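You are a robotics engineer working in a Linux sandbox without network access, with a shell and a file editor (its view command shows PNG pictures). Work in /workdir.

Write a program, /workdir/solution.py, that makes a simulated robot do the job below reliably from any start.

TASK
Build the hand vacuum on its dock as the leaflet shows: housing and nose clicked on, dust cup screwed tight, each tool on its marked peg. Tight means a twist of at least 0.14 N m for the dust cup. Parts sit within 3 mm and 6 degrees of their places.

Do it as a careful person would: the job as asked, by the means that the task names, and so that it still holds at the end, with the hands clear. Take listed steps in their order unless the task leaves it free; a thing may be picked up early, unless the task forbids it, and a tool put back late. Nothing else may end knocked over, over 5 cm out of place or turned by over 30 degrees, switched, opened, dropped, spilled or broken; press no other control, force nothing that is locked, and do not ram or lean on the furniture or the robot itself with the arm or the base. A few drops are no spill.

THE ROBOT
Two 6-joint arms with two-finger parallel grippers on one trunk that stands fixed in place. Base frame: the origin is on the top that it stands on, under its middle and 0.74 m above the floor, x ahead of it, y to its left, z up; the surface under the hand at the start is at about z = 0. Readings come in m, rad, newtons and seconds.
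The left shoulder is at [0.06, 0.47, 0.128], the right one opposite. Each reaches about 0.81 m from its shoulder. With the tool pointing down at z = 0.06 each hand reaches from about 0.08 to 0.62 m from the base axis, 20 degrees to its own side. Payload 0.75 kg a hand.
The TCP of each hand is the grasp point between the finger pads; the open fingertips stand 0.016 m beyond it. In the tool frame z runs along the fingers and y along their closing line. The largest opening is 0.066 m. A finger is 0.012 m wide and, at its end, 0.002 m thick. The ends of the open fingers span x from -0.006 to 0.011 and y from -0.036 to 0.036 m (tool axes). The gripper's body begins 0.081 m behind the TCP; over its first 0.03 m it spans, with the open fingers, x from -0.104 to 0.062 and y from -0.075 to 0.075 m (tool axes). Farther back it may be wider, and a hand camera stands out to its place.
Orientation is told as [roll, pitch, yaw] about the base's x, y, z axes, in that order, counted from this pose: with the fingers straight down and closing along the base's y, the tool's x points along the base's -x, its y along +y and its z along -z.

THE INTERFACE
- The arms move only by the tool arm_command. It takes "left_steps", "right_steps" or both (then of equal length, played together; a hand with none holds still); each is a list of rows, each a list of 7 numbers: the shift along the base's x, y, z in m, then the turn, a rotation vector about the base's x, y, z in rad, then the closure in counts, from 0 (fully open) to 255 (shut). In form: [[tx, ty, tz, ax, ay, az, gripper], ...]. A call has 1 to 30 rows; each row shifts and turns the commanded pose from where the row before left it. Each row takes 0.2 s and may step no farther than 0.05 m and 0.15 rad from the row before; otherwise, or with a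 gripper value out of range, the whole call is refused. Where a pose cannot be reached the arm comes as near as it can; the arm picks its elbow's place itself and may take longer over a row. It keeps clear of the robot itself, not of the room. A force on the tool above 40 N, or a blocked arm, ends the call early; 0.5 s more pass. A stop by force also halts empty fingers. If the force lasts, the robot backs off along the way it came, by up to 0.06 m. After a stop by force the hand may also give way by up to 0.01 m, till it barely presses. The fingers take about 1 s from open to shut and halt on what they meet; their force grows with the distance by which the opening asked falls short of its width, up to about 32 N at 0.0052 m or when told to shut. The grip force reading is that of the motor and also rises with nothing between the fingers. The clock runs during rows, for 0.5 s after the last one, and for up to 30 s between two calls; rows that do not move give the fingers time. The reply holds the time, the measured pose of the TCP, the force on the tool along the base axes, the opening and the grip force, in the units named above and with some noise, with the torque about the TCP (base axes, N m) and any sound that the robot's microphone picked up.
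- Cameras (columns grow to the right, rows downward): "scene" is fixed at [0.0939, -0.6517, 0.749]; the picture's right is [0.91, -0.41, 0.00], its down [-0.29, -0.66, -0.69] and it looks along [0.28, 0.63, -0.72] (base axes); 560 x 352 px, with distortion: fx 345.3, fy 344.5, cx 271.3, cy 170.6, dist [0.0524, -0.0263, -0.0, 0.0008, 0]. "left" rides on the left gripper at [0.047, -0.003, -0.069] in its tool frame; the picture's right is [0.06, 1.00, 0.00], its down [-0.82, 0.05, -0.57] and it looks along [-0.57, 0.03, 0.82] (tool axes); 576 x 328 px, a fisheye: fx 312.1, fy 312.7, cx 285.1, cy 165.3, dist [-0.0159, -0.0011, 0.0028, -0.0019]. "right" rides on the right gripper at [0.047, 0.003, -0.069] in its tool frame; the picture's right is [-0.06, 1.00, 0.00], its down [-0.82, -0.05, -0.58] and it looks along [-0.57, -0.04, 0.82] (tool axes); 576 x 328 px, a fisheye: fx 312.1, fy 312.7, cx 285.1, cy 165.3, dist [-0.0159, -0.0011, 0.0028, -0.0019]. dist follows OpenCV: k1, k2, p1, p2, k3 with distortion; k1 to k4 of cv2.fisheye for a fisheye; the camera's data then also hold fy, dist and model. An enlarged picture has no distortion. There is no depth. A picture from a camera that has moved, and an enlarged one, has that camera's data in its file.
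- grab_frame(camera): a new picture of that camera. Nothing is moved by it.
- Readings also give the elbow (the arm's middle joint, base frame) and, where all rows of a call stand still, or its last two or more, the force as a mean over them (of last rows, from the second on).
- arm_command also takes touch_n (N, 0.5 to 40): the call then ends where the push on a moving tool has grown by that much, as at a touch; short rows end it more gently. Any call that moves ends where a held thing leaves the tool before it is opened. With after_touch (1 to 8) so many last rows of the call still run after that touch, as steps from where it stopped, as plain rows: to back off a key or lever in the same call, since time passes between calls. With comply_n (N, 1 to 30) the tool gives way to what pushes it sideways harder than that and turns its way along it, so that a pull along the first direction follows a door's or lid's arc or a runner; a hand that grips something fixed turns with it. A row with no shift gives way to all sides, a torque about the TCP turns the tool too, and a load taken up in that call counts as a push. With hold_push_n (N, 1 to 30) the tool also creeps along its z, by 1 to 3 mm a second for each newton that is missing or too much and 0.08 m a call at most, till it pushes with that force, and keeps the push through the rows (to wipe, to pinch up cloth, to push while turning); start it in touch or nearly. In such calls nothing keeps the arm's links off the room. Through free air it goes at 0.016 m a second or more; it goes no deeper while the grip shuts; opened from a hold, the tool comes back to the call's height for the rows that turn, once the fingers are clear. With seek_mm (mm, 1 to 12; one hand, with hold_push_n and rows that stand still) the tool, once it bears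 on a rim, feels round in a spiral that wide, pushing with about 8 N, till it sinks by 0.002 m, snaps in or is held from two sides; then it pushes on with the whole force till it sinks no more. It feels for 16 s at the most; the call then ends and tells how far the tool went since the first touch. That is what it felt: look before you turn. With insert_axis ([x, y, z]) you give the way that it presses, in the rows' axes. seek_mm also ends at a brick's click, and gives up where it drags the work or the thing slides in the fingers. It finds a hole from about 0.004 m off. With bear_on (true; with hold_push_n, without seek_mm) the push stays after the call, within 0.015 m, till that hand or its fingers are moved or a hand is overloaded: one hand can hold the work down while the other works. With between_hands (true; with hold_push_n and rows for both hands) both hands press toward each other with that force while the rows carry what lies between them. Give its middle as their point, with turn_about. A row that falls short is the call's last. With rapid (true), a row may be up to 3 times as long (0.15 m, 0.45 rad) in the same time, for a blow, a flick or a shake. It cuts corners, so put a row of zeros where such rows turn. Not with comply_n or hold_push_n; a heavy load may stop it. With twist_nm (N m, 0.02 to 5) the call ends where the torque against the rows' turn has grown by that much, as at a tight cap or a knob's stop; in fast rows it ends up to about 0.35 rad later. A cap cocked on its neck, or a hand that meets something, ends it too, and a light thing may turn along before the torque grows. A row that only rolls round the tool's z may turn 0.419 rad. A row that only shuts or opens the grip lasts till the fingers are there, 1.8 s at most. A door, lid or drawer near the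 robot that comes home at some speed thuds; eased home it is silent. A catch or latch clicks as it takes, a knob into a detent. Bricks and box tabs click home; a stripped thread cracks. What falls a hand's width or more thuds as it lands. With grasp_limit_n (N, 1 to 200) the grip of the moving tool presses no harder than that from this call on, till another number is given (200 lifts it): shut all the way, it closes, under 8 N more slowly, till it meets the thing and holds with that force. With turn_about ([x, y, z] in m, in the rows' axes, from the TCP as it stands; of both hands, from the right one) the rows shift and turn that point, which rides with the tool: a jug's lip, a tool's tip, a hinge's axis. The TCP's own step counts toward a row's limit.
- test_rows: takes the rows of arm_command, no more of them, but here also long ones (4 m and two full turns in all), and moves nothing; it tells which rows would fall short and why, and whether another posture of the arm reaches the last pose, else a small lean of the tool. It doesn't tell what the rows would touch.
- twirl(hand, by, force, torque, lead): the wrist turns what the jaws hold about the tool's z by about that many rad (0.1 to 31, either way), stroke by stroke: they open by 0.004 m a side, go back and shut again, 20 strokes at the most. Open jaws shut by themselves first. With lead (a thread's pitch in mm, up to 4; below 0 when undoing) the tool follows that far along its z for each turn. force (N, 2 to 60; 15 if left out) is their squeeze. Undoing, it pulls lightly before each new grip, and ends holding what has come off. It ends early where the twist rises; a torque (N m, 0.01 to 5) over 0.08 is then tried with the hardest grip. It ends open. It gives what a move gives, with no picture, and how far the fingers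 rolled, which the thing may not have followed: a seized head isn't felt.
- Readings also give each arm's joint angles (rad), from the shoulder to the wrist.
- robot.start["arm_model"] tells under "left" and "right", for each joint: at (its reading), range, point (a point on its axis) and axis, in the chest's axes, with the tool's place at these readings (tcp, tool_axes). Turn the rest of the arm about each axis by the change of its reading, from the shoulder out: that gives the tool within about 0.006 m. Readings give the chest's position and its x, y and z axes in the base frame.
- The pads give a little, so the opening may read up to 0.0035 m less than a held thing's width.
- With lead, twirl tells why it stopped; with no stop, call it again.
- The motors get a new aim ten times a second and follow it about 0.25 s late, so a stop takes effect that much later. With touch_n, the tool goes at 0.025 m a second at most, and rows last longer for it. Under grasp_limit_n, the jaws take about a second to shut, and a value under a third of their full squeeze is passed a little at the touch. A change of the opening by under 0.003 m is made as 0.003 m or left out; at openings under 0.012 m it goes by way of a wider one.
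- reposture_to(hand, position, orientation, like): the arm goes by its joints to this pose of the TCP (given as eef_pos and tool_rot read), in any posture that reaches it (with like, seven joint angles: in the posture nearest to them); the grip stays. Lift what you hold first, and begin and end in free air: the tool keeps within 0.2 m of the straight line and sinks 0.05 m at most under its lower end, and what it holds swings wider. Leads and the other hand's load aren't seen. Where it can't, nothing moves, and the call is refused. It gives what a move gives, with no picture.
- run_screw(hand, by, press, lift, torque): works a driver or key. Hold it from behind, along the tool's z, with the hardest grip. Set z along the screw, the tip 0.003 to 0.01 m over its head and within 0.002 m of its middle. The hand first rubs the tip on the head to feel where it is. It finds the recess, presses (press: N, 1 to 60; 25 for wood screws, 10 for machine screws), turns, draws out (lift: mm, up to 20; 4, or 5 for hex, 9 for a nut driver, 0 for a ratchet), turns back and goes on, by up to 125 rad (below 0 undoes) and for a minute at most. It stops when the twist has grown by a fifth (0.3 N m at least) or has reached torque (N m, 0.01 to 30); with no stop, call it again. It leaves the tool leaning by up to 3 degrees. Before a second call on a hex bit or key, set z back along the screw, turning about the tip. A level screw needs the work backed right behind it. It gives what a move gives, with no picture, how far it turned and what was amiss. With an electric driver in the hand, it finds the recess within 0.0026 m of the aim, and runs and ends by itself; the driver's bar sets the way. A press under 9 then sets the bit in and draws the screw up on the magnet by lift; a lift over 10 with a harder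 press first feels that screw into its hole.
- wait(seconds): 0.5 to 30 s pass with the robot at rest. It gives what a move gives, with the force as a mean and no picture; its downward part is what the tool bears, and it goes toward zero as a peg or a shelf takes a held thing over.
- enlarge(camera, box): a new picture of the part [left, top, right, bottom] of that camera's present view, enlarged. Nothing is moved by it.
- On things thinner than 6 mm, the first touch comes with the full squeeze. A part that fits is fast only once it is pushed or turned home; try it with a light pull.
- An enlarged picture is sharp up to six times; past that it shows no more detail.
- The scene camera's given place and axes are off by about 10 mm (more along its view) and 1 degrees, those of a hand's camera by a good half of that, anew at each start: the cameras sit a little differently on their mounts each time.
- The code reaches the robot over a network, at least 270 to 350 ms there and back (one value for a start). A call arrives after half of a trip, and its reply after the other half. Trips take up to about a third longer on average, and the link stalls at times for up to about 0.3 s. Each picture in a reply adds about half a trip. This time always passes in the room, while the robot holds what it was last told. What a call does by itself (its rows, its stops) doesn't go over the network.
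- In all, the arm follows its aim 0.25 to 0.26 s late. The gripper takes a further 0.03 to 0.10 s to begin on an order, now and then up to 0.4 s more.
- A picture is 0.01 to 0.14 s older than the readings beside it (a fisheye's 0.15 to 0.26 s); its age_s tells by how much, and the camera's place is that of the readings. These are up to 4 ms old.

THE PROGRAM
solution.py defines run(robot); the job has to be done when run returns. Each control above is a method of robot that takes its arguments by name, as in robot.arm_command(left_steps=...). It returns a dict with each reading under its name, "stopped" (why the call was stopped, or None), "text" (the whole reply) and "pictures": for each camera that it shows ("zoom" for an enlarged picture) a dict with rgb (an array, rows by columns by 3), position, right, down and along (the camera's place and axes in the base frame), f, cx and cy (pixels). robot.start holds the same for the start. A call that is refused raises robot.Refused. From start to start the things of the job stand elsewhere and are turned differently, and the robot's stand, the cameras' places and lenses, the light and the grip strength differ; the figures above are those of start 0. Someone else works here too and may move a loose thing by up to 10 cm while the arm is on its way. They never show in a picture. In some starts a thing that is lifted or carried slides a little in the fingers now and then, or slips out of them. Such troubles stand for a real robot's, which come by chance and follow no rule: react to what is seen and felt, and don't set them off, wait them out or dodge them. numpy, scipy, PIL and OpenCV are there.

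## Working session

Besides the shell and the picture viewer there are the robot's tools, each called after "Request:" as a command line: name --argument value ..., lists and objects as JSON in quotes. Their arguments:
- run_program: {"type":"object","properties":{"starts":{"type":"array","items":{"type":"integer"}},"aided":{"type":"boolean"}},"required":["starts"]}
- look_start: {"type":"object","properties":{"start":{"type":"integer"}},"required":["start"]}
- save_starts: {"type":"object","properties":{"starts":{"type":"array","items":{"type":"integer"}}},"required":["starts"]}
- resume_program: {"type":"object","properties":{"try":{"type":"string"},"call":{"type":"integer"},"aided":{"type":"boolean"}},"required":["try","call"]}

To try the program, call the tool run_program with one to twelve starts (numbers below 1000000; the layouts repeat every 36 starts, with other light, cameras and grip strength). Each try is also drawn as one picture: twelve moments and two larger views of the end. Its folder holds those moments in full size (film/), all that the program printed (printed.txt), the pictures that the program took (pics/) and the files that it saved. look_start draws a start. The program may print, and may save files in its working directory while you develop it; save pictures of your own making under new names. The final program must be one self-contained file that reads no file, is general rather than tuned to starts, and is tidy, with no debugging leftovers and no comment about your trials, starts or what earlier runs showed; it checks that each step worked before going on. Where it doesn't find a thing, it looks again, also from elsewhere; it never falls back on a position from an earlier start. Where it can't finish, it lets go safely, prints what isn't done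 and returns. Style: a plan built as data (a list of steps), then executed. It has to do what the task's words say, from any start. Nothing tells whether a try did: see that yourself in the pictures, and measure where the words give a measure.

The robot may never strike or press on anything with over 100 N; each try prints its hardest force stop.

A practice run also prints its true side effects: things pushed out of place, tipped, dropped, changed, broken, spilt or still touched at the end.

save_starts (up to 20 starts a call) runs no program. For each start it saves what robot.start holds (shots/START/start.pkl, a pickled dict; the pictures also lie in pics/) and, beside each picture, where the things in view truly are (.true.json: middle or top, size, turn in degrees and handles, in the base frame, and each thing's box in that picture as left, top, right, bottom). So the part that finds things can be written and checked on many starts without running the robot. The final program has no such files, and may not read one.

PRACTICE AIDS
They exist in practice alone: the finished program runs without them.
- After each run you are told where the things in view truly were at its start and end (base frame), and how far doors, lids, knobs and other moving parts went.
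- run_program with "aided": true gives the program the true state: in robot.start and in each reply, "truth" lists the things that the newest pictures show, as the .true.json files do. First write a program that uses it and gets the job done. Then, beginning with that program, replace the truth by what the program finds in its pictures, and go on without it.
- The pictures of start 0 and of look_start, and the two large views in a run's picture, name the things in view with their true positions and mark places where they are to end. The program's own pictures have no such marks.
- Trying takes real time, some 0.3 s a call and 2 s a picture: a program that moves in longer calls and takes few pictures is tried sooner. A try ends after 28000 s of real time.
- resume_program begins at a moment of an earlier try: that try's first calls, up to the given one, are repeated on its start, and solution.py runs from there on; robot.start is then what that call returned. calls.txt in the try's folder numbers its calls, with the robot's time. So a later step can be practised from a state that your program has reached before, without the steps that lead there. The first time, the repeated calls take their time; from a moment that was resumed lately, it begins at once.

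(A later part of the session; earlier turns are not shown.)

```bash
cd /workdir; ls; wc -l src/*
```

```text
dev
pics
runs
shots
solution.py
src
start0
tmp
   191 src/a_geometry.py
   330 src/b_shapes.py
   258 src/c_vision.py
   194 src/d_arm.py
   199 src/e_cell.py
    85 src/f_calibration.py
   236 src/g_finding.py
   213 src/h_grips.py
   183 src/i_eyes.py
   167 src/j_hands.py
   336 src/k_job.py
  2392 total
```

```bash
cd /workdir; cat src/h_grips*
```

```text
# ---------------------------------------------------------------- choosing grips

# Where a part may be held: at what height, how wide it is there, how far toward the
# fingertips its axis lies, and for the flat nozzles from what side (degrees).
BANDS = {
    'battery handle': [(30, 50, 3), (44, 50, 3)],
    'fan motor': [(35.5, 41, 8), (15, 36, 7)],
    'motor housing': [(22, 50, 3), (34, 50, 3)],
    'foam filter': [(16, 37, 8)],
    'pleated filter': [(27, 29, 7)],
    'mesh shroud': [(26, 43, 4), (38, 43, 4)],
    'dust cup': [(36, 50, 3), (50, 50, 3), (62, 50, 3)],
    'nose cone': [(33, 19, 9)],
    'slot nozzle': [(18, 26, 8), (32, 25.5, 6), (52, 24, 5, 0), (46, 21, 6, 90)],
    'dusting brush': [(18, 26, 8), (36, 34, 6)],
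    'wide nozzle': [(12.5, 26, 10, 0), (18, 26, 8), (36, 23, 6, 90), (57, 56.4, 5, 0)],
}
LEDGES = {'motor housing': (48, 44), 'dust cup': (75, 24), 'nose cone': (22, 19)}  # height, and the width above it
TILTS = np.r_[-165:181:15, -52.5, 52.5]  # degrees between the fingers and the part's downward axis
LIFT, SHOVE = 40 * MM, 50 * MM
Grips = namedtuple('Grips', 'poses widths openings tilts')
Grip = namedtuple('Grip', 'pose width opening')


def spun(place, shape):
    """The poses that the shape's symmetry makes alike."""
    return place @ pose(axes=about(2, np.arange(0, 360, 10 if shape.round else 180) * DEG))


@cache
def grips(name):
    """Kinds of grip on a part. Each has several tool poses, which its symmetry makes alike."""
    shape, kinds = PARTS[name], []
    alike = np.arange(0, 360, 15 if shape.round else 180)
    for height, width, depth, *side in BANDS[name]:
        sides = side or np.arange(0, alike[1], 15)
        for tilt, heading in grid(TILTS, sides):
            axes = pointing((heading + alike) * DEG, tilt * DEG)
            tools = pose((height * UP - axes @ (3, 0, depth)) * MM, axes)
            way = backed(tools[:1], np.linspace(0, RUN_UP, 9)[:, None])
            palm = shape.distance(carry(tools[0], PALM_BALLS[:, :3])) - PALM_BALLS[:, 3]
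            shut = shape.distance(carry(tools[0], finger_points(width * MM)))
            openings = [opening for opening in np.minimum(np.arange(12, 30, 4) + width, 66) * MM
                        if shape.distance(carry(way, finger_points(opening))).min() > 4.4 * MM]
            if palm.min() > 4 * MM and shut.min() > -1.2 * MM and openings:
                kinds.append((tools, width * MM, openings[0], tilt * DEG))
    return Grips(*map(np.array, zip(*kinds)))


def pressing_grips(name):
    """Kinds of grip that have the lowest corner of each fingertip just over the part's ledge."""
    height, width = LEDGES[name]
    tilts = np.array([15, 25, 35, 45, 55]) * DEG
    axes = np.array([pointing(np.arange(24) * np.pi / 12, tilt) for tilt in tilts])
    tools = pose(((height + 2.5) * UP - axes @ (8, 0, 15.5)) * MM, axes)
    return Grips(tools, np.full(len(tilts), width * MM), np.full(len(tilts), (width + 16) * MM), tilts)


def grip_of(kinds, kind, alike):
    return Grip(kinds.poses[kind, alike], kinds.widths[kind], kinds.openings[kind])


def strain(q):
    """How near a posture is to a stretched elbow, a straight wrist or a joint's stop."""
    stops = np.minimum(q - LOWEST, HIGHEST - q)
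    return (np.maximum(1 - stops / (0.3, 0.3, 0.75, 0.3, 0.35, 0.9), 0) ** 2) @ (1, 1, 1.5, 1, 1, 1)


def hardship(cell, arm, thing, tools, openings, rise):
    """What it costs to hold the thing with each of the tool poses, to lift it and to let it go."""
    stations = np.stack([tools, backed(tools, RUN_UP / 2), backed(tools, RUN_UP),
                         shifted(tools, UP * rise / 2), shifted(tools, UP * rise)], 1)
    q = inverse(arm.side, stations)
    good = reachable(q).all(1) & (abs(q - q[:, :1]).max((1, 2)) < 0.9)
    costs = cell.whim(len(tools))
    for k in range(5 if rise else 3):
        if good.any():
            room = cell.clearance(arm, q[good, k], openings[good], NOTHING, [thing.name], not arm.other.grips)
            costs[good] += np.maximum(1 - room / (12 * MM), 0) ** 2 * (1.5 if k == 0 else 0.6)
            good[good] = room > 1.5 * MM
    slant = abs(tools[:, 2, 1])
    return np.where(good, costs + strain(q).max(1) + 2 * slant ** 2, np.inf)


def grip_costs(cell, arm, thing, kinds, rise=LIFT, among=None):
    """The cost of each kind of grip and each of its poses on the thing."""
    costs = np.full(kinds.poses.shape[:2], np.inf)
    among = np.ones(len(costs), bool) if among is None else among
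    tools = thing.pose @ kinds.poses[among].reshape(-1, 4, 4)
    openings = np.repeat(kinds.openings[among], costs.shape[1])
    costs[among] = hardship(cell, arm, thing, tools, openings, rise).reshape(-1, costs.shape[1])
    return costs


def easiest_grip(cell, arms, thing, kinds, liking):
    """The arm and the grip that cost least on a thing which stays where it is."""
    costs = np.array([grip_costs(cell, arm, thing, kinds, 0, np.isfinite(liking)) + liking[:, None] for arm in arms])
    if not np.isfinite(costs.min()):
        raise NoWay(f'no grip on the {thing.name}')
    k, kind, alike = np.unravel_index(costs.argmin(), costs.shape)
    log('  grip', thing.name, arms[k].name, round(kinds.tilts[kind] / DEG), costs.min().round(2))  #DEV
    return arms[k], grip_of(kinds, kind, alike)


def free_spots(cell, thing, count=6):
    """Level spots, well apart, with much room round them."""
    board, others = cell.things['board'], cell.obstacles([thing.name, 'board'])
    spots = grid(np.arange(0.2, 0.5, 0.02), np.arange(-0.4, 0.41, 0.02), [0.025])
    spots = spots[ground(spots[:, None] + level_grid(0.04, 0.04, 0.04), [board]).all(1)]
    room = np.min([other.shape.distance(local(other.pose, spots)) for other in others], 0)
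    worth, chosen = np.minimum(room, 0.075) - 0.06 * norm(spots - thing.centre), []
    worth[room < thing.shape.radius + 8 * MM] = -np.inf
    while len(chosen) < count and np.isfinite(worth).any():
        chosen.append(spots[np.argmax(worth)])
        worth[norm(spots - chosen[-1]) < 0.11] = -np.inf
    return chosen


def resting_places(cell, thing):
    """Free places where the part may stand, then those where it may lie, each with its bother."""
    standing = [about(2, spin) for spin in np.arange(1 if thing.shape.round else 4) * np.pi / 4]
    lying = [about(2, k * np.pi / 3) @ about(1, LYING[thing.name] * DEG) for k in range(6)]
    for bother, ways in ((1.5, standing), (4, lying)):
        for spot, axes in itertools.product(free_spots(cell, thing), ways):
            yield bother, resting(thing.name, axes, spot, [cell.things['board']])


def grounded(cell, thing):
    """The part on the ground that it is seen just above or in, as the arms misjudge heights a little."""
    rise = resting(thing.name, thing.pose[:3, :3], thing.centre, cell.floors).centre - thing.centre
    return thing.at(shifted(thing.pose, rise * (norm(rise) < 6 * MM)))


Move = namedtuple('Move', 'cost arm grip place')  # no place: straight into the assembly


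def plan_move(cell, thing, seat, rise, direct=True):
    """The next grip on a part, and where to set it down first if no grip suits its seat as well."""
    kinds = grips(thing.name)
    upright = abs(kinds.tilts) < 95 * DEG
    liking = 0.6 * ((abs(kinds.tilts) - 35 * DEG) / (50 * DEG)) ** 2 + 0.3 * (kinds.tilts < 0)

    def costs(part, rise=LIFT, among=None):
        return np.array([grip_costs(cell, arm, part, kinds, rise, among) for arm in cell.arms])

    def cheapest(rest, place=None):
        totals = now.min(2) + rest
        k, kind = np.unravel_index(totals.argmin(), totals.shape)
        return Move(totals[k, kind], cell.arms[k], grip_of(kinds, kind, now[k, kind].argmin()), place)

    now = costs(grounded(cell, thing))
    to_go = costs(thing.at(seat), rise, upright).min(2) + liking  # for each arm and kind of grip
    best = cheapest(to_go + (0 if direct else np.inf))
    for bother, down in resting_places(cell, thing):
        if best.cost < bother + 0.7:
            break
        useful = np.isfinite(now).any((0, 2)) | np.isfinite(to_go).any(0) | upright & (lean(down.pose) < DEG)
        there = costs(down, among=useful).min(2)
        there += bother + min((there + to_go).min(), 20 + 10 * norm(down.centre - seat[:3, 3]))
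        best, to_go = min(best, cheapest(there, down.pose), key=lambda move: move.cost), np.minimum(to_go, there)
    if not np.isfinite(best.cost):
        raise NoWay(f'no grip on the {thing.name}')
    return best


def plan_shove(cell, thing):
    """An arm, and the poses between which its shut fingers push a part to where it can be taken."""
    corners, others = carry(thing.pose, thing.shape.corners), cell.obstacles([thing.name, 'board'])
    axes = pointing(*grid(np.arange(0, 360, 30), (0, 20, 40)).T * DEG)
    shoves, shut = [], np.full(len(axes), 4 * MM)
    for way, lead in itertools.product(about(2, np.arange(16) * np.pi / 8)[..., 0], (9 * MM, 18 * MM)):
        tip = thing.centre + way * (((corners - thing.centre) @ way).min() - lead)
        tip[2] = ground(tip + level_grid(0.01, 0.01, 0.01), [cell.things['board'], cell.things['dock']]).max() + 6 * MM
        moved = corners + np.linspace(0, SHOVE, 6)[:, None, None] * way
        rooms = np.min([other.shape.distance(local(other.pose, moved)).min(1) for other in others], 0)
        if not corners[:, 2].min() < tip[2] < corners[:, 2].max() - 4 * MM or rooms.min() < min(rooms[0], 0) - 4 * MM:
            continue
        goal = grounded(cell, thing.at(shifted(thing.pose, SHOVE * way)))
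        after = min(6, *(grip_costs(cell, arm, goal, grips(thing.name)).min() for arm in cell.arms))
        after += 5 * norm(goal.centre - cell.things['board'].centre) - 40 * min(rooms[-1], FAR)
        starts = backed(pose(tip, axes), 16 * MM)
        for arm in cell.arms:
            costs = hardship(cell, arm, Thing('', thing.shape, thing.pose), starts, shut, 0)
            for share in (0.3, 0.6, 1):
                costs += hardship(cell, arm, thing, shifted(starts, share * (SHOVE + lead) * way), shut, 0) / 3
            start = starts[costs.argmin()]
            shoves.append((costs.min() + after, arm, start, shifted(start, (SHOVE + lead) * way)))
    cost, *shove = min(shoves, key=lambda shove: shove[0], default=[np.inf])
    if not np.isfinite(cost):
        raise NoWay(f'no grip on the {thing.name}, and no way to push it')
    log('shove', round(cost, 2), shove[0].name, shove[1][:3, 3], shove[2][:3, 3], shove[1][:3, 2])  #DEV
    return shove


def plan_stroke(cell, arm, thing):
    """The grip that turns an upright part farthest clockwise with ease, and the angle of that turn."""
    kinds = grips(thing.name)
    low = kinds.poses[:, 0, 2, 3] < 0.65 * thing.shape.height
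    costs = grip_costs(cell, arm, thing, kinds, 0, low & (kinds.tilts > -1e-3) & (kinds.tilts < 70 * DEG))
    q = inverse(arm.side, thing.pose @ kinds.poses)
    worst, strokes = costs, []
    for count in range(1, 9):
        jump = abs(np.roll(q, count, 1) - np.roll(q, count - 1, 1)).max(2)
        worst = np.where(jump < 0.6, np.maximum(worst, np.roll(costs, count, 1)), np.inf)
        totals = worst + 4 / count + 0.5 * kinds.tilts[:, None]
        strokes.append((totals.min(), count, *np.unravel_index(totals.argmin(), totals.shape)))
    cost, count, kind, alike = min(strokes)
    if not np.isfinite(cost):
        raise NoWay(f'no way to turn the {thing.name}')
    log('  stroke', arm.name, 'tilt', round(kinds.tilts[kind] / DEG), 'by', count * 15, 'cost', cost.round(2), q[kind, alike], q[kind, alike - count])  #DEV
    return grip_of(kinds, kind, alike), count * 15 * DEG
```

```bash
cd /workdir; cat src/a_geometry.py src/b_shapes.py
```

```text
"""Builds the hand vacuum on its dock.

The hand cameras calibrate the arms on the dock and find the parts by fitting their
shapes to the edges in the pictures. PLAN lists the leaflet's steps. Each part is
taken (and set down again where no grip suits both ends), lined up over its place
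under the eyes of both hands, put on, and looked at before the next step begins.
Lengths are in metres, except in the tables of shapes, which are in millimetres.
"""
import itertools
from collections import namedtuple
from contextlib import suppress
from copy import copy
from dataclasses import dataclass
from functools import cache, cached_property

import cv2
import numpy as np
from scipy.optimize import least_squares
from scipy.spatial import ConvexHull
from scipy.spatial.distance import cdist
from scipy.spatial.transform import Rotation
from hooks import log, keep, dev  #DEV

cv2.setNumThreads(1)
MM, DEG = 1e-3, np.pi / 180
UP = np.array([0.0, 0.0, 1.0])
ORIGIN, NOTHING = np.zeros(3), np.zeros((0, 3))
RANDOM = np.random.default_rng(0)


class Trouble(Exception):
    """A move or a look did not go as it should."""


class Stopped(Trouble):
    """The robot ended a move early."""


class Unseen(Trouble):
    """A picture does not show a thing where it was thought to be."""


class NoWay(Trouble):
    """No free way leads to a posture."""


# ---------------------------------------------------------------- geometry

def norm(v):
    return np.sqrt(np.square(v).sum(-1))


def unit(v):
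    return np.asarray(v) / (norm(v)[..., None] + 1e-12)


def wrap(angle, period=2 * np.pi):
    return (angle + period / 2) % period - period / 2


def grid(*axes):
    return np.array(list(itertools.product(*axes)), float)


def turn(vector):
    return Rotation.from_rotvec(vector).as_matrix()


def turn_of(axes):
    return Rotation.from_matrix(axes).as_rotvec()


def about(axis, angle):
    """Rotations about the coordinate axis 0, 1 or 2."""
    i, j = (axis + 1) % 3, (axis + 2) % 3
    R = np.zeros(np.shape(angle) + (3, 3))
    R[..., axis, axis] = 1
    R[..., i, i] = R[..., j, j] = np.cos(angle)
    R[..., j, i] = np.sin(angle)
    R[..., i, j] = -R[..., j, i]
    return R


def pose(position=(0, 0, 0), axes=np.eye(3)):
    T = np.zeros(np.broadcast_shapes(np.shape(position)[:-1], axes.shape[:-2]) + (4, 4))
    T[..., :3, :3], T[..., :3, 3], T[..., 3, 3] = axes, position, 1
    return T


def invert(T):
    return np.linalg.inv(T)


def carry(T, points):
    """Points of the frame T, told in the frame above it."""
    origin = T[..., :3, 3] if np.ndim(points) == 1 else T[..., None, :3, 3]
    return points @ np.swapaxes(T[..., :3, :3], -1, -2) + origin


def local(T, points):
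    return (points - T[:3, 3]) @ T[:3, :3]


def shifted(T, shift):
    return pose(T[..., :3, 3] + shift, T[..., :3, :3])


def backed(tools, distance):
    return shifted(tools, -distance * tools[..., :3, 2])


def nudged(T, step, pivot):
    """T turned by step[3:] about the pivot and shifted by step[:3]."""
    R = turn(step[3:])
    return pose(pivot + step[:3] + R @ (T[:3, 3] - pivot), R @ T[:3, :3])


def gap(goal, now, point=ORIGIN):
    """Shift of the point and turn that lead from one pose to the other."""
    return np.r_[carry(goal, point) - carry(now, point), turn_of(goal[:3, :3] @ now[:3, :3].T)]


def pointing(heading, tilt):
    """Axes of a tool that points along the heading, tilted up from straight down."""
    return about(2, heading) @ about(1, np.pi - tilt)


def lean(T):
    return np.arccos(np.clip(T[..., 2, 2], -1, 1))


def yaw(T):
    return np.arctan2(T[..., 1, 0], T[..., 0, 0])


def level(T):
    return pose(T[:3, 3], about(2, yaw(T)))


# ---------------------------------------------------------------- kinematics

LOWEST = np.array([-3.0, -1.7, 0.15, -2.95, 0.25, -2.95])
HIGHEST = np.array([3.0, 1.17, 3.0, 2.95, 2.1, 2.95])
UPPER_ARM, FOREARM, HAND = np.array([0.06, 0.0, 0.3]), 0.3, 0.2


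def shoulder(side):
    return np.array([0.06, 0.47 * side, 0.128])


def links(side, q):
    """Tool pose, elbow, wrist and joint axes. Side is 1 for the left arm, -1 for the right."""
    waist = about(2, -side * q[..., 0])
    elbow = shoulder(side) + waist @ about(1, q[..., 1]) @ UPPER_ARM
    forearm = waist @ about(1, q[..., 1] + q[..., 2]) @ about(2, -side * q[..., 3])
    wrist = elbow + FOREARM * forearm[..., 2]
    tool = forearm @ about(1, q[..., 4]) @ about(2, -side * q[..., 5])
    axes = np.stack([-side * waist[..., 2], waist[..., 1], waist[..., 1],
                     -side * forearm[..., 2], forearm[..., 1], -side * tool[..., 2]], -2)
    return pose(wrist + HAND * tool[..., 2], tool), elbow, wrist, axes


def forward(side, q):
    return links(side, q)[0]


def jacobian(side, q, point=ORIGIN):
    tool, elbow, wrist, axes = links(side, q)
    pivots = np.array([shoulder(side)] * 2 + [elbow] * 2 + [wrist] * 2)
    return np.c_[np.cross(axes, carry(tool, point) - pivots), axes].T


def inverse(side, T):
    """Joint angles for tool poses, NaN where a pose is out of reach."""
    d = T[..., :3, 3] - HAND * T[..., :3, 2] - shoulder(side)
    upper, crank = norm(UPPER_ARM), np.arctan2(UPPER_ARM[0], UPPER_ARM[2])
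    cosine = (norm(d) ** 2 - upper ** 2 - FOREARM ** 2) / (2 * upper * FOREARM)
    bend = np.arccos(np.clip(cosine, -1, 1))
    waist = np.arctan2(d[..., 1], d[..., 0])
    lift = (np.arctan2(norm(d[..., :2]), d[..., 2]) - crank
            - np.arctan2(FOREARM * np.sin(bend), upper + FOREARM * cosine))
    M = about(1, -(lift + bend + crank)) @ about(2, -waist) @ T[..., :3, :3]
    q = np.stack([-side * waist, lift, bend + crank,
                  -side * np.arctan2(M[..., 1, 2], M[..., 0, 2]), lean(M),
                  -side * np.arctan2(M[..., 2, 1], -M[..., 2, 0])], -1)
    reached = (abs(cosine) < 0.975) & (q > LOWEST).all(-1) & (q < HIGHEST).all(-1)
    return np.where(reached[..., None], q, np.nan)


def reachable(q):
    return np.isfinite(q[..., 0])


# ---------------------------------------------------------------- shapes
# A shape tells, in its own frame, which edges an eye sees (as points and tangents),
# which points it hides from an eye, and how far points are from it.

PAINTS = {  # ranges of brightness, red over green, green over blue (logarithms, 0 is the board), roughness
    'plain': [(-0.68, 1.5), (-0.15, 0.15), (-0.2, 0.15)],
    'mesh': [(-0.9, 1.5), (-0.05, 0.05), (-0.12, 0.06), (0.31, 9)],
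    'dark': [(-9, -0.52), (-0.2, 0.15), (-0.2, 0.15)],
    'white': [(0.1, 1.5), (-0.06, 0.04), (-0.1, 0.05)],
    'teal': [(-9, 0.3), (-9, -0.16), (-0.3, 0.1)],
    'yellow': [(-9, 0.4), (0.1, 0.48), (0.55, 9)],
    'orange': [(-9, 0.4), (0.42, 9), (0.1, 1.1)],
    'tan': [(-9, -0.2), (0.14, 0.55), (0.1, 0.6)]}
SOFTNESS = 0.15, 0.02, 0.04, 0.2  # of these ranges' ends
SPOT = 6 * MM


class Shape:
    def bound(self, corners):
        self.corners = corners
        self.middle = (corners.min(0) + corners.max(0)) / 2
        self.radius = norm(corners - self.middle).max()

    def sketch(self, eye):
        """A few edge points with tangents and weights, and a few spots with their paints."""
        points, tangents = self.edges(eye, self.radius / 11)
        return points, tangents, np.ones(len(points)), np.zeros((0, 3)), np.zeros(0, int)


def along_lines(lines, step):
    points, tangents = [np.zeros((0, 3))], [np.zeros((0, 3))]
    for a, b in lines:
        count = max(1, int(norm(b - a) / step + 0.5))
        points.append(a + np.outer((np.arange(count) + 0.5) / count, b - a))
        tangents.append(np.tile(unit(b - a), (count, 1)))
    return np.vstack(points), np.vstack(tangents)


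class Turned(Shape):
    """A body of revolution from rings (radius, height[, stretch along y]) round its section."""

    def __init__(self, rings, paints=()):
        self.paints, self.sketches = paints, {}
        self.rings = np.array([(*ring, 0)[:3] for ring in rings], float) * MM
        r, z, stretch = self.rings.T
        self.height, self.round = z.max(), not stretch.any()
        order = np.argsort(z)
        self.stretch = z[order], np.maximum.accumulate(stretch[order])
        section = np.zeros((int(self.height * 1e4) + 22, int(r.max() * 1e4) + 12), np.uint8)
        outline = np.c_[np.where(r > 0, r, -MM), z + MM] * 1e4
        cv2.fillPoly(section, [outline.round().astype(np.int32)], 1)
        self.solid = cv2.erode(section, np.ones((4, 4), np.uint8)) > 0
        filled = np.maximum.accumulate(section[:, ::-1], 1)[::5, ::-5]
        free = 1 - np.pad(filled, ((140, 140), (0, 140)))
        self.distances = (cv2.distanceTransform(free, cv2.DIST_L2, 5)
                          - cv2.distanceTransform(1 - free, cv2.DIST_L2, 5)) * 0.5 * MM
        self.bound(np.vstack([self.ring(k, np.arange(12) * np.pi / 6) for k in range(len(r))]))

    def ring(self, k, angle):
        r, z, stretch = self.rings[k % len(self.rings)]
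        sine = np.sin(angle)
        return np.stack([r * np.cos(angle), r * sine + stretch * np.sign(sine), z + 0 * angle], -1)

    def radial(self, x, y, z):
        return np.hypot(x, y if self.round else np.maximum(abs(y) - np.interp(z, *self.stretch), 0))

    def distance(self, points):
        x, y, z = np.moveaxis(points, -1, 0)
        rows, columns = self.distances.shape
        return self.distances[np.clip(z * 2e3 + 142.5, 0, rows - 1).astype(int),
                              np.minimum(self.radial(x, y, z) * 2e3, columns - 1).astype(int)]

    def hides(self, points, eye):
        ray, offset = unit(eye - points), self.middle - points
        ahead = (offset * ray).sum(1)
        half = np.sqrt(np.maximum(ahead ** 2 - norm(offset) ** 2 + self.radius ** 2, 0))
        near, far = np.maximum(ahead - half, 0.3 * MM), np.minimum(ahead + half, norm(eye - points))
        hidden = near < far
        t = (near[hidden, None] + np.outer((far - near)[hidden], np.linspace(0, 1, 90) ** 1.3)).astype(np.float32)
        points, ray = points[hidden].astype(np.float32), ray[hidden].astype(np.float32)
        hidden[hidden] = self.fills(*(points[:, k, None] + t * ray[:, k, None] for k in range(3))).any(1)
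        return hidden

    def fills(self, x, y, z):
        rows, columns = self.solid.shape
        return self.solid[np.clip(z * 1e4 + 10.5, 0, rows - 1).astype(int),
                          np.minimum(self.radial(x, y, z) * 1e4 + 0.5, columns - 1).astype(int)]

    def sketch(self, eye):
        sight = unit(eye - self.middle)
        heading = np.arctan2(sight[1], sight[0])
        key = round(np.arccos(sight[2]) / 0.12), 0 if self.round else round(heading / 0.2)
        if key not in self.sketches:
            axes = about(2, key[1] * 0.2) @ about(1, key[0] * 0.12)
            self.sketches[key] = *self.outline(axes), *self.painted_spots(axes)
        points, tangents, weights, spots, paints = self.sketches[key]
        R = about(2, -heading * self.round)
        return points @ R, tangents @ R, weights, spots @ R, paints

    def outline(self, axes):
        """Edges seen against the last of the axes. Those that run together share their weight."""
        points, tangents = self.edges(self.middle + 0.35 * axes[:, 2], SPOT)
        flat, runs = points @ axes[:, :2], tangents @ axes[:, :2]
        apart, ways = flat[:, None] - flat, unit(runs)
        along, across = (apart * ways).sum(2), (apart * ways[:, ::-1] * (1, -1)).sum(2)
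        crowd = np.exp(-np.pi * (along / SPOT) ** 2 - (across / (3 * MM)) ** 2) * (ways @ ways.T) ** 4
        return points, tangents, norm(runs) / np.maximum(crowd @ norm(runs), 1)

    def painted_spots(self, axes):
        across = np.arange(-self.radius, self.radius, SPOT)
        depths = np.outer(np.linspace(self.radius, -self.radius, 120), UP)
        rays = self.middle + (grid(across, across, [0])[:, None] + depths) @ axes.T
        hits = self.fills(*np.moveaxis(rays, -1, 0))
        spots = rays[hits.any(1), hits.argmax(1)[hits.any(1)]]
        paints = np.zeros(len(spots), int)
        for name, bottom, top, radius in self.paints:
            paints[(spots[:, 2] > bottom * MM) & (spots[:, 2] < top * MM)
                   & (self.radial(*spots.T) < radius * MM)] = list(PAINTS).index(name)
        return spots, paints

    def edges(self, eye, step):
        points, tangents, lines = [], [], []
        around = np.linspace(0, 2 * np.pi, 181)
        for k, (r, z, stretch) in enumerate(self.rings):
            if r == 0:
                continue
            count = 2 * max(4, int(np.pi * r / step))
            angle = (np.arange(count) + 0.5) * 2 * np.pi / count
            points.append(self.ring(k, angle))
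            tangents.append(np.c_[-np.sin(angle), np.cos(angle), 0 * angle])
            if stretch > step:
                lines += [np.array([(x, -stretch, z), (x, stretch, z)]) for x in (r, -r)]
            rise = self.rings[(k + 1) % len(self.rings)] - self.rings[k]
            if rise[1] > 0.5 * MM and r + rise[0] > 0:
                level = self.rings[k] + rise * (eye[2] - z) / rise[1]
                facing = (eye[0] * np.cos(around) + eye[1] * np.sin(around)
                          - level[0] - level[2] * abs(np.sin(around)))
                for j in np.flatnonzero(facing[:-1] * facing[1:] < 0):
                    limb = around[j] + around[1] * facing[j] / (facing[j] - facing[j + 1])
                    lines.append((self.ring(k, limb), self.ring(k + 1, limb)))
        straight = along_lines(lines, step)
        points, tangents = np.vstack(points + [straight[0]]), np.vstack(tangents + [straight[1]])
        seen = ~self.hides(points, eye)
        return points[seen], tangents[seen]


class Hull(Shape):
    """A convex body round some corners, with the straight edges that show on it."""

    def __init__(self, corners, lines=()):
        self.bound(np.array(corners, float) * MM)
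        self.planes = np.unique(ConvexHull(self.corners).equations.round(6), axis=0)
        self.lines = np.array(lines, float) * MM

    def distance(self, points):
        return (points @ self.planes[:, :3].T + self.planes[:, 3]).max(-1)

    def hides(self, points, eye):
        out = points @ self.planes[:, :3].T + self.planes[:, 3] + 0.5 * MM
        slope = (eye - points) @ self.planes[:, :3].T + 1e-12
        enter = np.where(slope < 0, -out / slope, 0).max(1, initial=0)
        return enter < np.where(slope > 0, -out / slope, 1).min(1, initial=1)

    def edges(self, eye, step):
        return along_lines(self.lines, step)


class Slab(Hull):
    """A box whose edges are rounded."""

    def __init__(self, length, width, bottom, top, rounding):
        super().__init__(grid((-length / 2, length / 2), (-width / 2, width / 2), (bottom, top)))
        self.rounding = rounding * MM
        self.core = self.corners.max(0) - self.middle - self.rounding

    def hides(self, points, eye):
        return super().hides(points + UP * self.rounding, eye)

    def edges(self, eye, step):
        lines = []
        for k, a, b, way in itertools.product(range(3), *[(1, -1)] * 3):
            run, signs = np.eye(3)[k], np.roll([0, a, b], k)
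            centre = self.middle + self.core * signs
            sight = (eye - centre) * (1 - run)
            sine = min(1, self.rounding / norm(sight))
            normal = sine * unit(sight) + way * np.sqrt(1 - sine ** 2) * np.cross(run, unit(sight))
            if (normal * signs).min() >= 0 and normal[2] > -0.5:
                lines.append(centre + self.rounding * normal + np.outer((-1, 1), run * self.core))
        return along_lines(lines, step)


class Group(Shape):
    """Shapes that belong together, each with its pose."""

    def __init__(self, members):
        self.members = members
        self.bound(np.vstack([carry(T, shape.corners) for shape, T in members]))

    def distance(self, points):
        return np.min([shape.distance(local(T, points)) for shape, T in self.members], 0)

    def hides(self, points, eye, but=None):
        hidden = np.zeros(len(points), bool)
        for k, (shape, T) in enumerate(self.members):
            if k != but:
                hidden |= shape.hides(local(T, points), local(T, eye))
        return hidden

    def edges(self, eye, step):
        points, tangents = [], []
        for k, (shape, T) in enumerate(self.members):
            own, runs = shape.edges(local(T, eye), step)
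            seen = ~self.hides(carry(T, own), eye, but=k)
            points.append(carry(T, own[seen]))
            tangents.append(runs[seen] @ T[:3, :3].T)
        return np.vstack(points), np.vstack(tangents)


class Squashed(Shape):
    """A soft shape, pinched to a share of its width along a line."""

    def __init__(self, shape, line, share):
        bulge = share ** -0.17
        self.map = bulge * np.eye(3) + (share - bulge) * np.outer(line, line)
        self.shape, self.back, self.round = shape, np.linalg.inv(self.map), shape.round
        self.bound(shape.corners @ self.map)

    def distance(self, points):
        return self.shape.distance(points @ self.back)

    def hides(self, points, eye):
        return self.shape.hides(points @ self.back, eye @ self.back)

    def edges(self, eye, step):
        points, tangents = self.shape.edges(eye @ self.back, step)
        return points @ self.map, unit(tangents @ self.map)


@dataclass(eq=False)
class Thing:
    name: str
    shape: Shape
    pose: np.ndarray

    @property
    def centre(self):
        return carry(self.pose, self.shape.middle)

    def at(self, where):
        return Thing(self.name, self.shape, where)


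# The gripper, in the tool frame. A finger's y counts from its inner face.
FINGER_LEVELS = [(16, -2, 10, 0, 2), (8, -5, 11, 0.5, 5), (0, -8, 12, 1, 9), (-10, -11, 14, 2, 13),
                 (-21, -15, 17, 3, 18), (-33, -20, 23, 4, 23), (-45, -24, 30, 5, 27),
                 (-58, -28, 28, 6, 29), (-76, -20, 20, 6, 29)]  # z, range of x, range of y
FINGER_POINTS = np.vstack([grid((x0, (x0 + x1) / 2, x1), (y0, y1), (z,))
                           for z, x0, x1, y0, y1 in FINGER_LEVELS])
FINGER = Hull(FINGER_POINTS, [[(8.7, 0, 15.1), (-0.4, -0.2, 14.7)],
                              [(-1.5, 0, 13.8), (-14.2, 3.6, -20.6)],
                              [(8.7, 1.8, 14.7), (15.6, 17.5, -20.3)]])
PALM = Group([(Hull(grid(*box)), pose()) for box in (
    [(-22, 25), (-77, 77), (-102, -77)], [(-42, 25), (-35, 35), (-230, -102)],
    [(-115, -42), (-25, 25), (-145, -100)])])
PALM_BALLS = np.vstack([grid((-8, 12), np.linspace(-64, 64, 7), (-90,), (16,)),
                        [(50, 0, -87, 17), (-88, 0, -122, 31), (-55, 0, -128, 20),
                         (-10, 0, -128, 40), (0, 0, -168, 42), (0, 0, -205, 42)]]) * MM
WIDEST = 66 * MM


def finger_points(opening):
    one = FINGER_POINTS * MM + np.multiply.outer(opening, (0, 0.5, 0))[..., None, :]
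    return np.concatenate([one, one * (1, -1, 1)], -2)


def fingers(opening):
    return Group([(FINGER, pose((0, way * opening / 2, 0), np.diag([1.0, way, 1.0])))
                  for way in (1, -1)])


# The dock: its origin is on the board, its x runs from the socket to the pegs.
SOCKET_AT = np.array([-65, 0, 16]) * MM
PEGS_AT = np.array([(2.15, 8, 16), (47.15, 8, 16), (92.15, 8, 16)]) * MM
SOCKET = Turned([(0, -2), (33, -0.1), (33, 16), (31, 18), (27.6, 18), (25.6, 16), (25.6, 0),
                 (14, 0), (12, 0), (6, 0), (4, 0), (0, 0)])
PEG = Turned([(0, -0.1), (9.5, -0.1), (9.5, 16), (7.5, 18), (0, 18)])
PLATE = Slab(240, 100, 1.5, 15.9, 4.85)
DOCK = Group([(PLATE, pose()), (SOCKET, pose(SOCKET_AT))] + [(PEG, pose(place)) for place in PEGS_AT])
BOARD_TOP = 12 * MM
BOARD = Slab(320, 780, 0, 12, 0.5)
CARD = [(48, 210, 265), (-96, 210, 3), (-96, -210, 3), (48, -210, 265)]
LEAFLET = Hull(CARD + [(96, 210, 0), (96, -210, 0)], list(zip(CARD, CARD[1:])))

# The parts stand on z = 0. Each has its rings, and paints from one height to another, out to a radius.
PARTS = {
    'battery handle': Turned(
        [(0, 0), (23, 0), (25, 2), (25, 58), (21.5, 58), (21.5, 68.8), (20.5, 70), (19.7, 70),
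         (18.5, 68.8), (18.5, 58), (0, 58)], [('teal', -1, 58, 99), ('dark', 58, 99, 99)]),
    'fan motor': Turned(
        [(0, 0), (16.5, 0), (18, 1.5), (18, 22), (18, 30.2), (20.5, 30.2), (20.5, 36), (18.5, 38), (0, 38)],
        [('tan', 22, 30, 99), ('dark', 30, 99, 99), ('plain', 30, 99, 12)]),
    'motor housing': Turned(
        [(23.2, 0), (25, 0), (25, 48), (22, 48), (22, 59), (19.3, 59), (19.3, 48), (5, 48), (5, 80),
         (3.3, 82), (0, 82), (0, 44), (22, 44), (22, 1.2)], [('dark', -1, 59, 99)]),
    'foam filter': Turned(
        [(6.5, 0), (17.4, 0), (18.6, 1.1), (18.6, 20.9), (17.4, 22), (5.5, 22), (5.5, 1.1)], [('yellow', -1, 99, 99)]),
    'pleated filter': Turned(
        [(7, 0), (16.5, 0), (16.5, 4), (15.9, 4), (13.9, 32), (14.5, 32), (14.5, 35), (13.5, 36), (0, 36),
         (0, 20), (5.5, 20), (5.5, 1.5)], [('orange', -1, 4, 99), ('orange', 32, 99, 99)]),
    'mesh shroud': Turned(
        [(20.6, 0), (21.4, 0), (21.4, 50), (19.4, 52), (0, 52), (0, 50), (19.4, 50), (19.4, 1.2)],
        [('mesh', 10, 42, 99), ('dark', 2, 51, 20)]),
    'dust cup': Turned(
        [(22.4, 0), (25, 0), (25, 11.8), (25, 72), (25, 75), (12, 75), (12, 85.8), (10.8, 87), (9, 87),
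         (9, 72), (22.4, 72)], [('teal', -1, 12, 99), ('teal', 72, 99, 99)]),
    'nose cone': Turned(
        [(12.8, 0), (24, 0), (24, 8), (20, 12.5), (9.5, 22), (9.5, 35.2), (8.7, 36), (7, 36), (7, 12.5),
         (12.1, 12.5), (12.1, 0.9)], [('white', -1, 99, 99)]),
    'slot nozzle': Turned(
        [(11, 0), (13, 0), (13, 24), (4.1, 85, 7.1), (2.4, 85, 7.1), (10, 24), (10, 1)], [('dark', -1, 99, 99)]),
    'dusting brush': Turned(
        [(11, 0), (13, 0), (13, 24), (17, 30), (17, 34), (16.2, 34), (17, 52), (10, 52), (10, 24), (10, 1)],
        [('dark', -1, 34, 99), ('tan', 34, 99, 99)]),
    'wide nozzle': Turned(
        [(11, 0), (13, 0), (13, 24), (6.2, 58, 22), (4.6, 58, 22), (10, 24), (10, 1)], [('dark', -1, 99, 99)]),
}
SOFT = {'foam filter': 2}  # N of grip for what gives between the fingers
LYING = dict(zip(PARTS, (90, 87, 90, 90, 93, 90, 90, 116, 94, 87, 100)))  # degrees from upright
```

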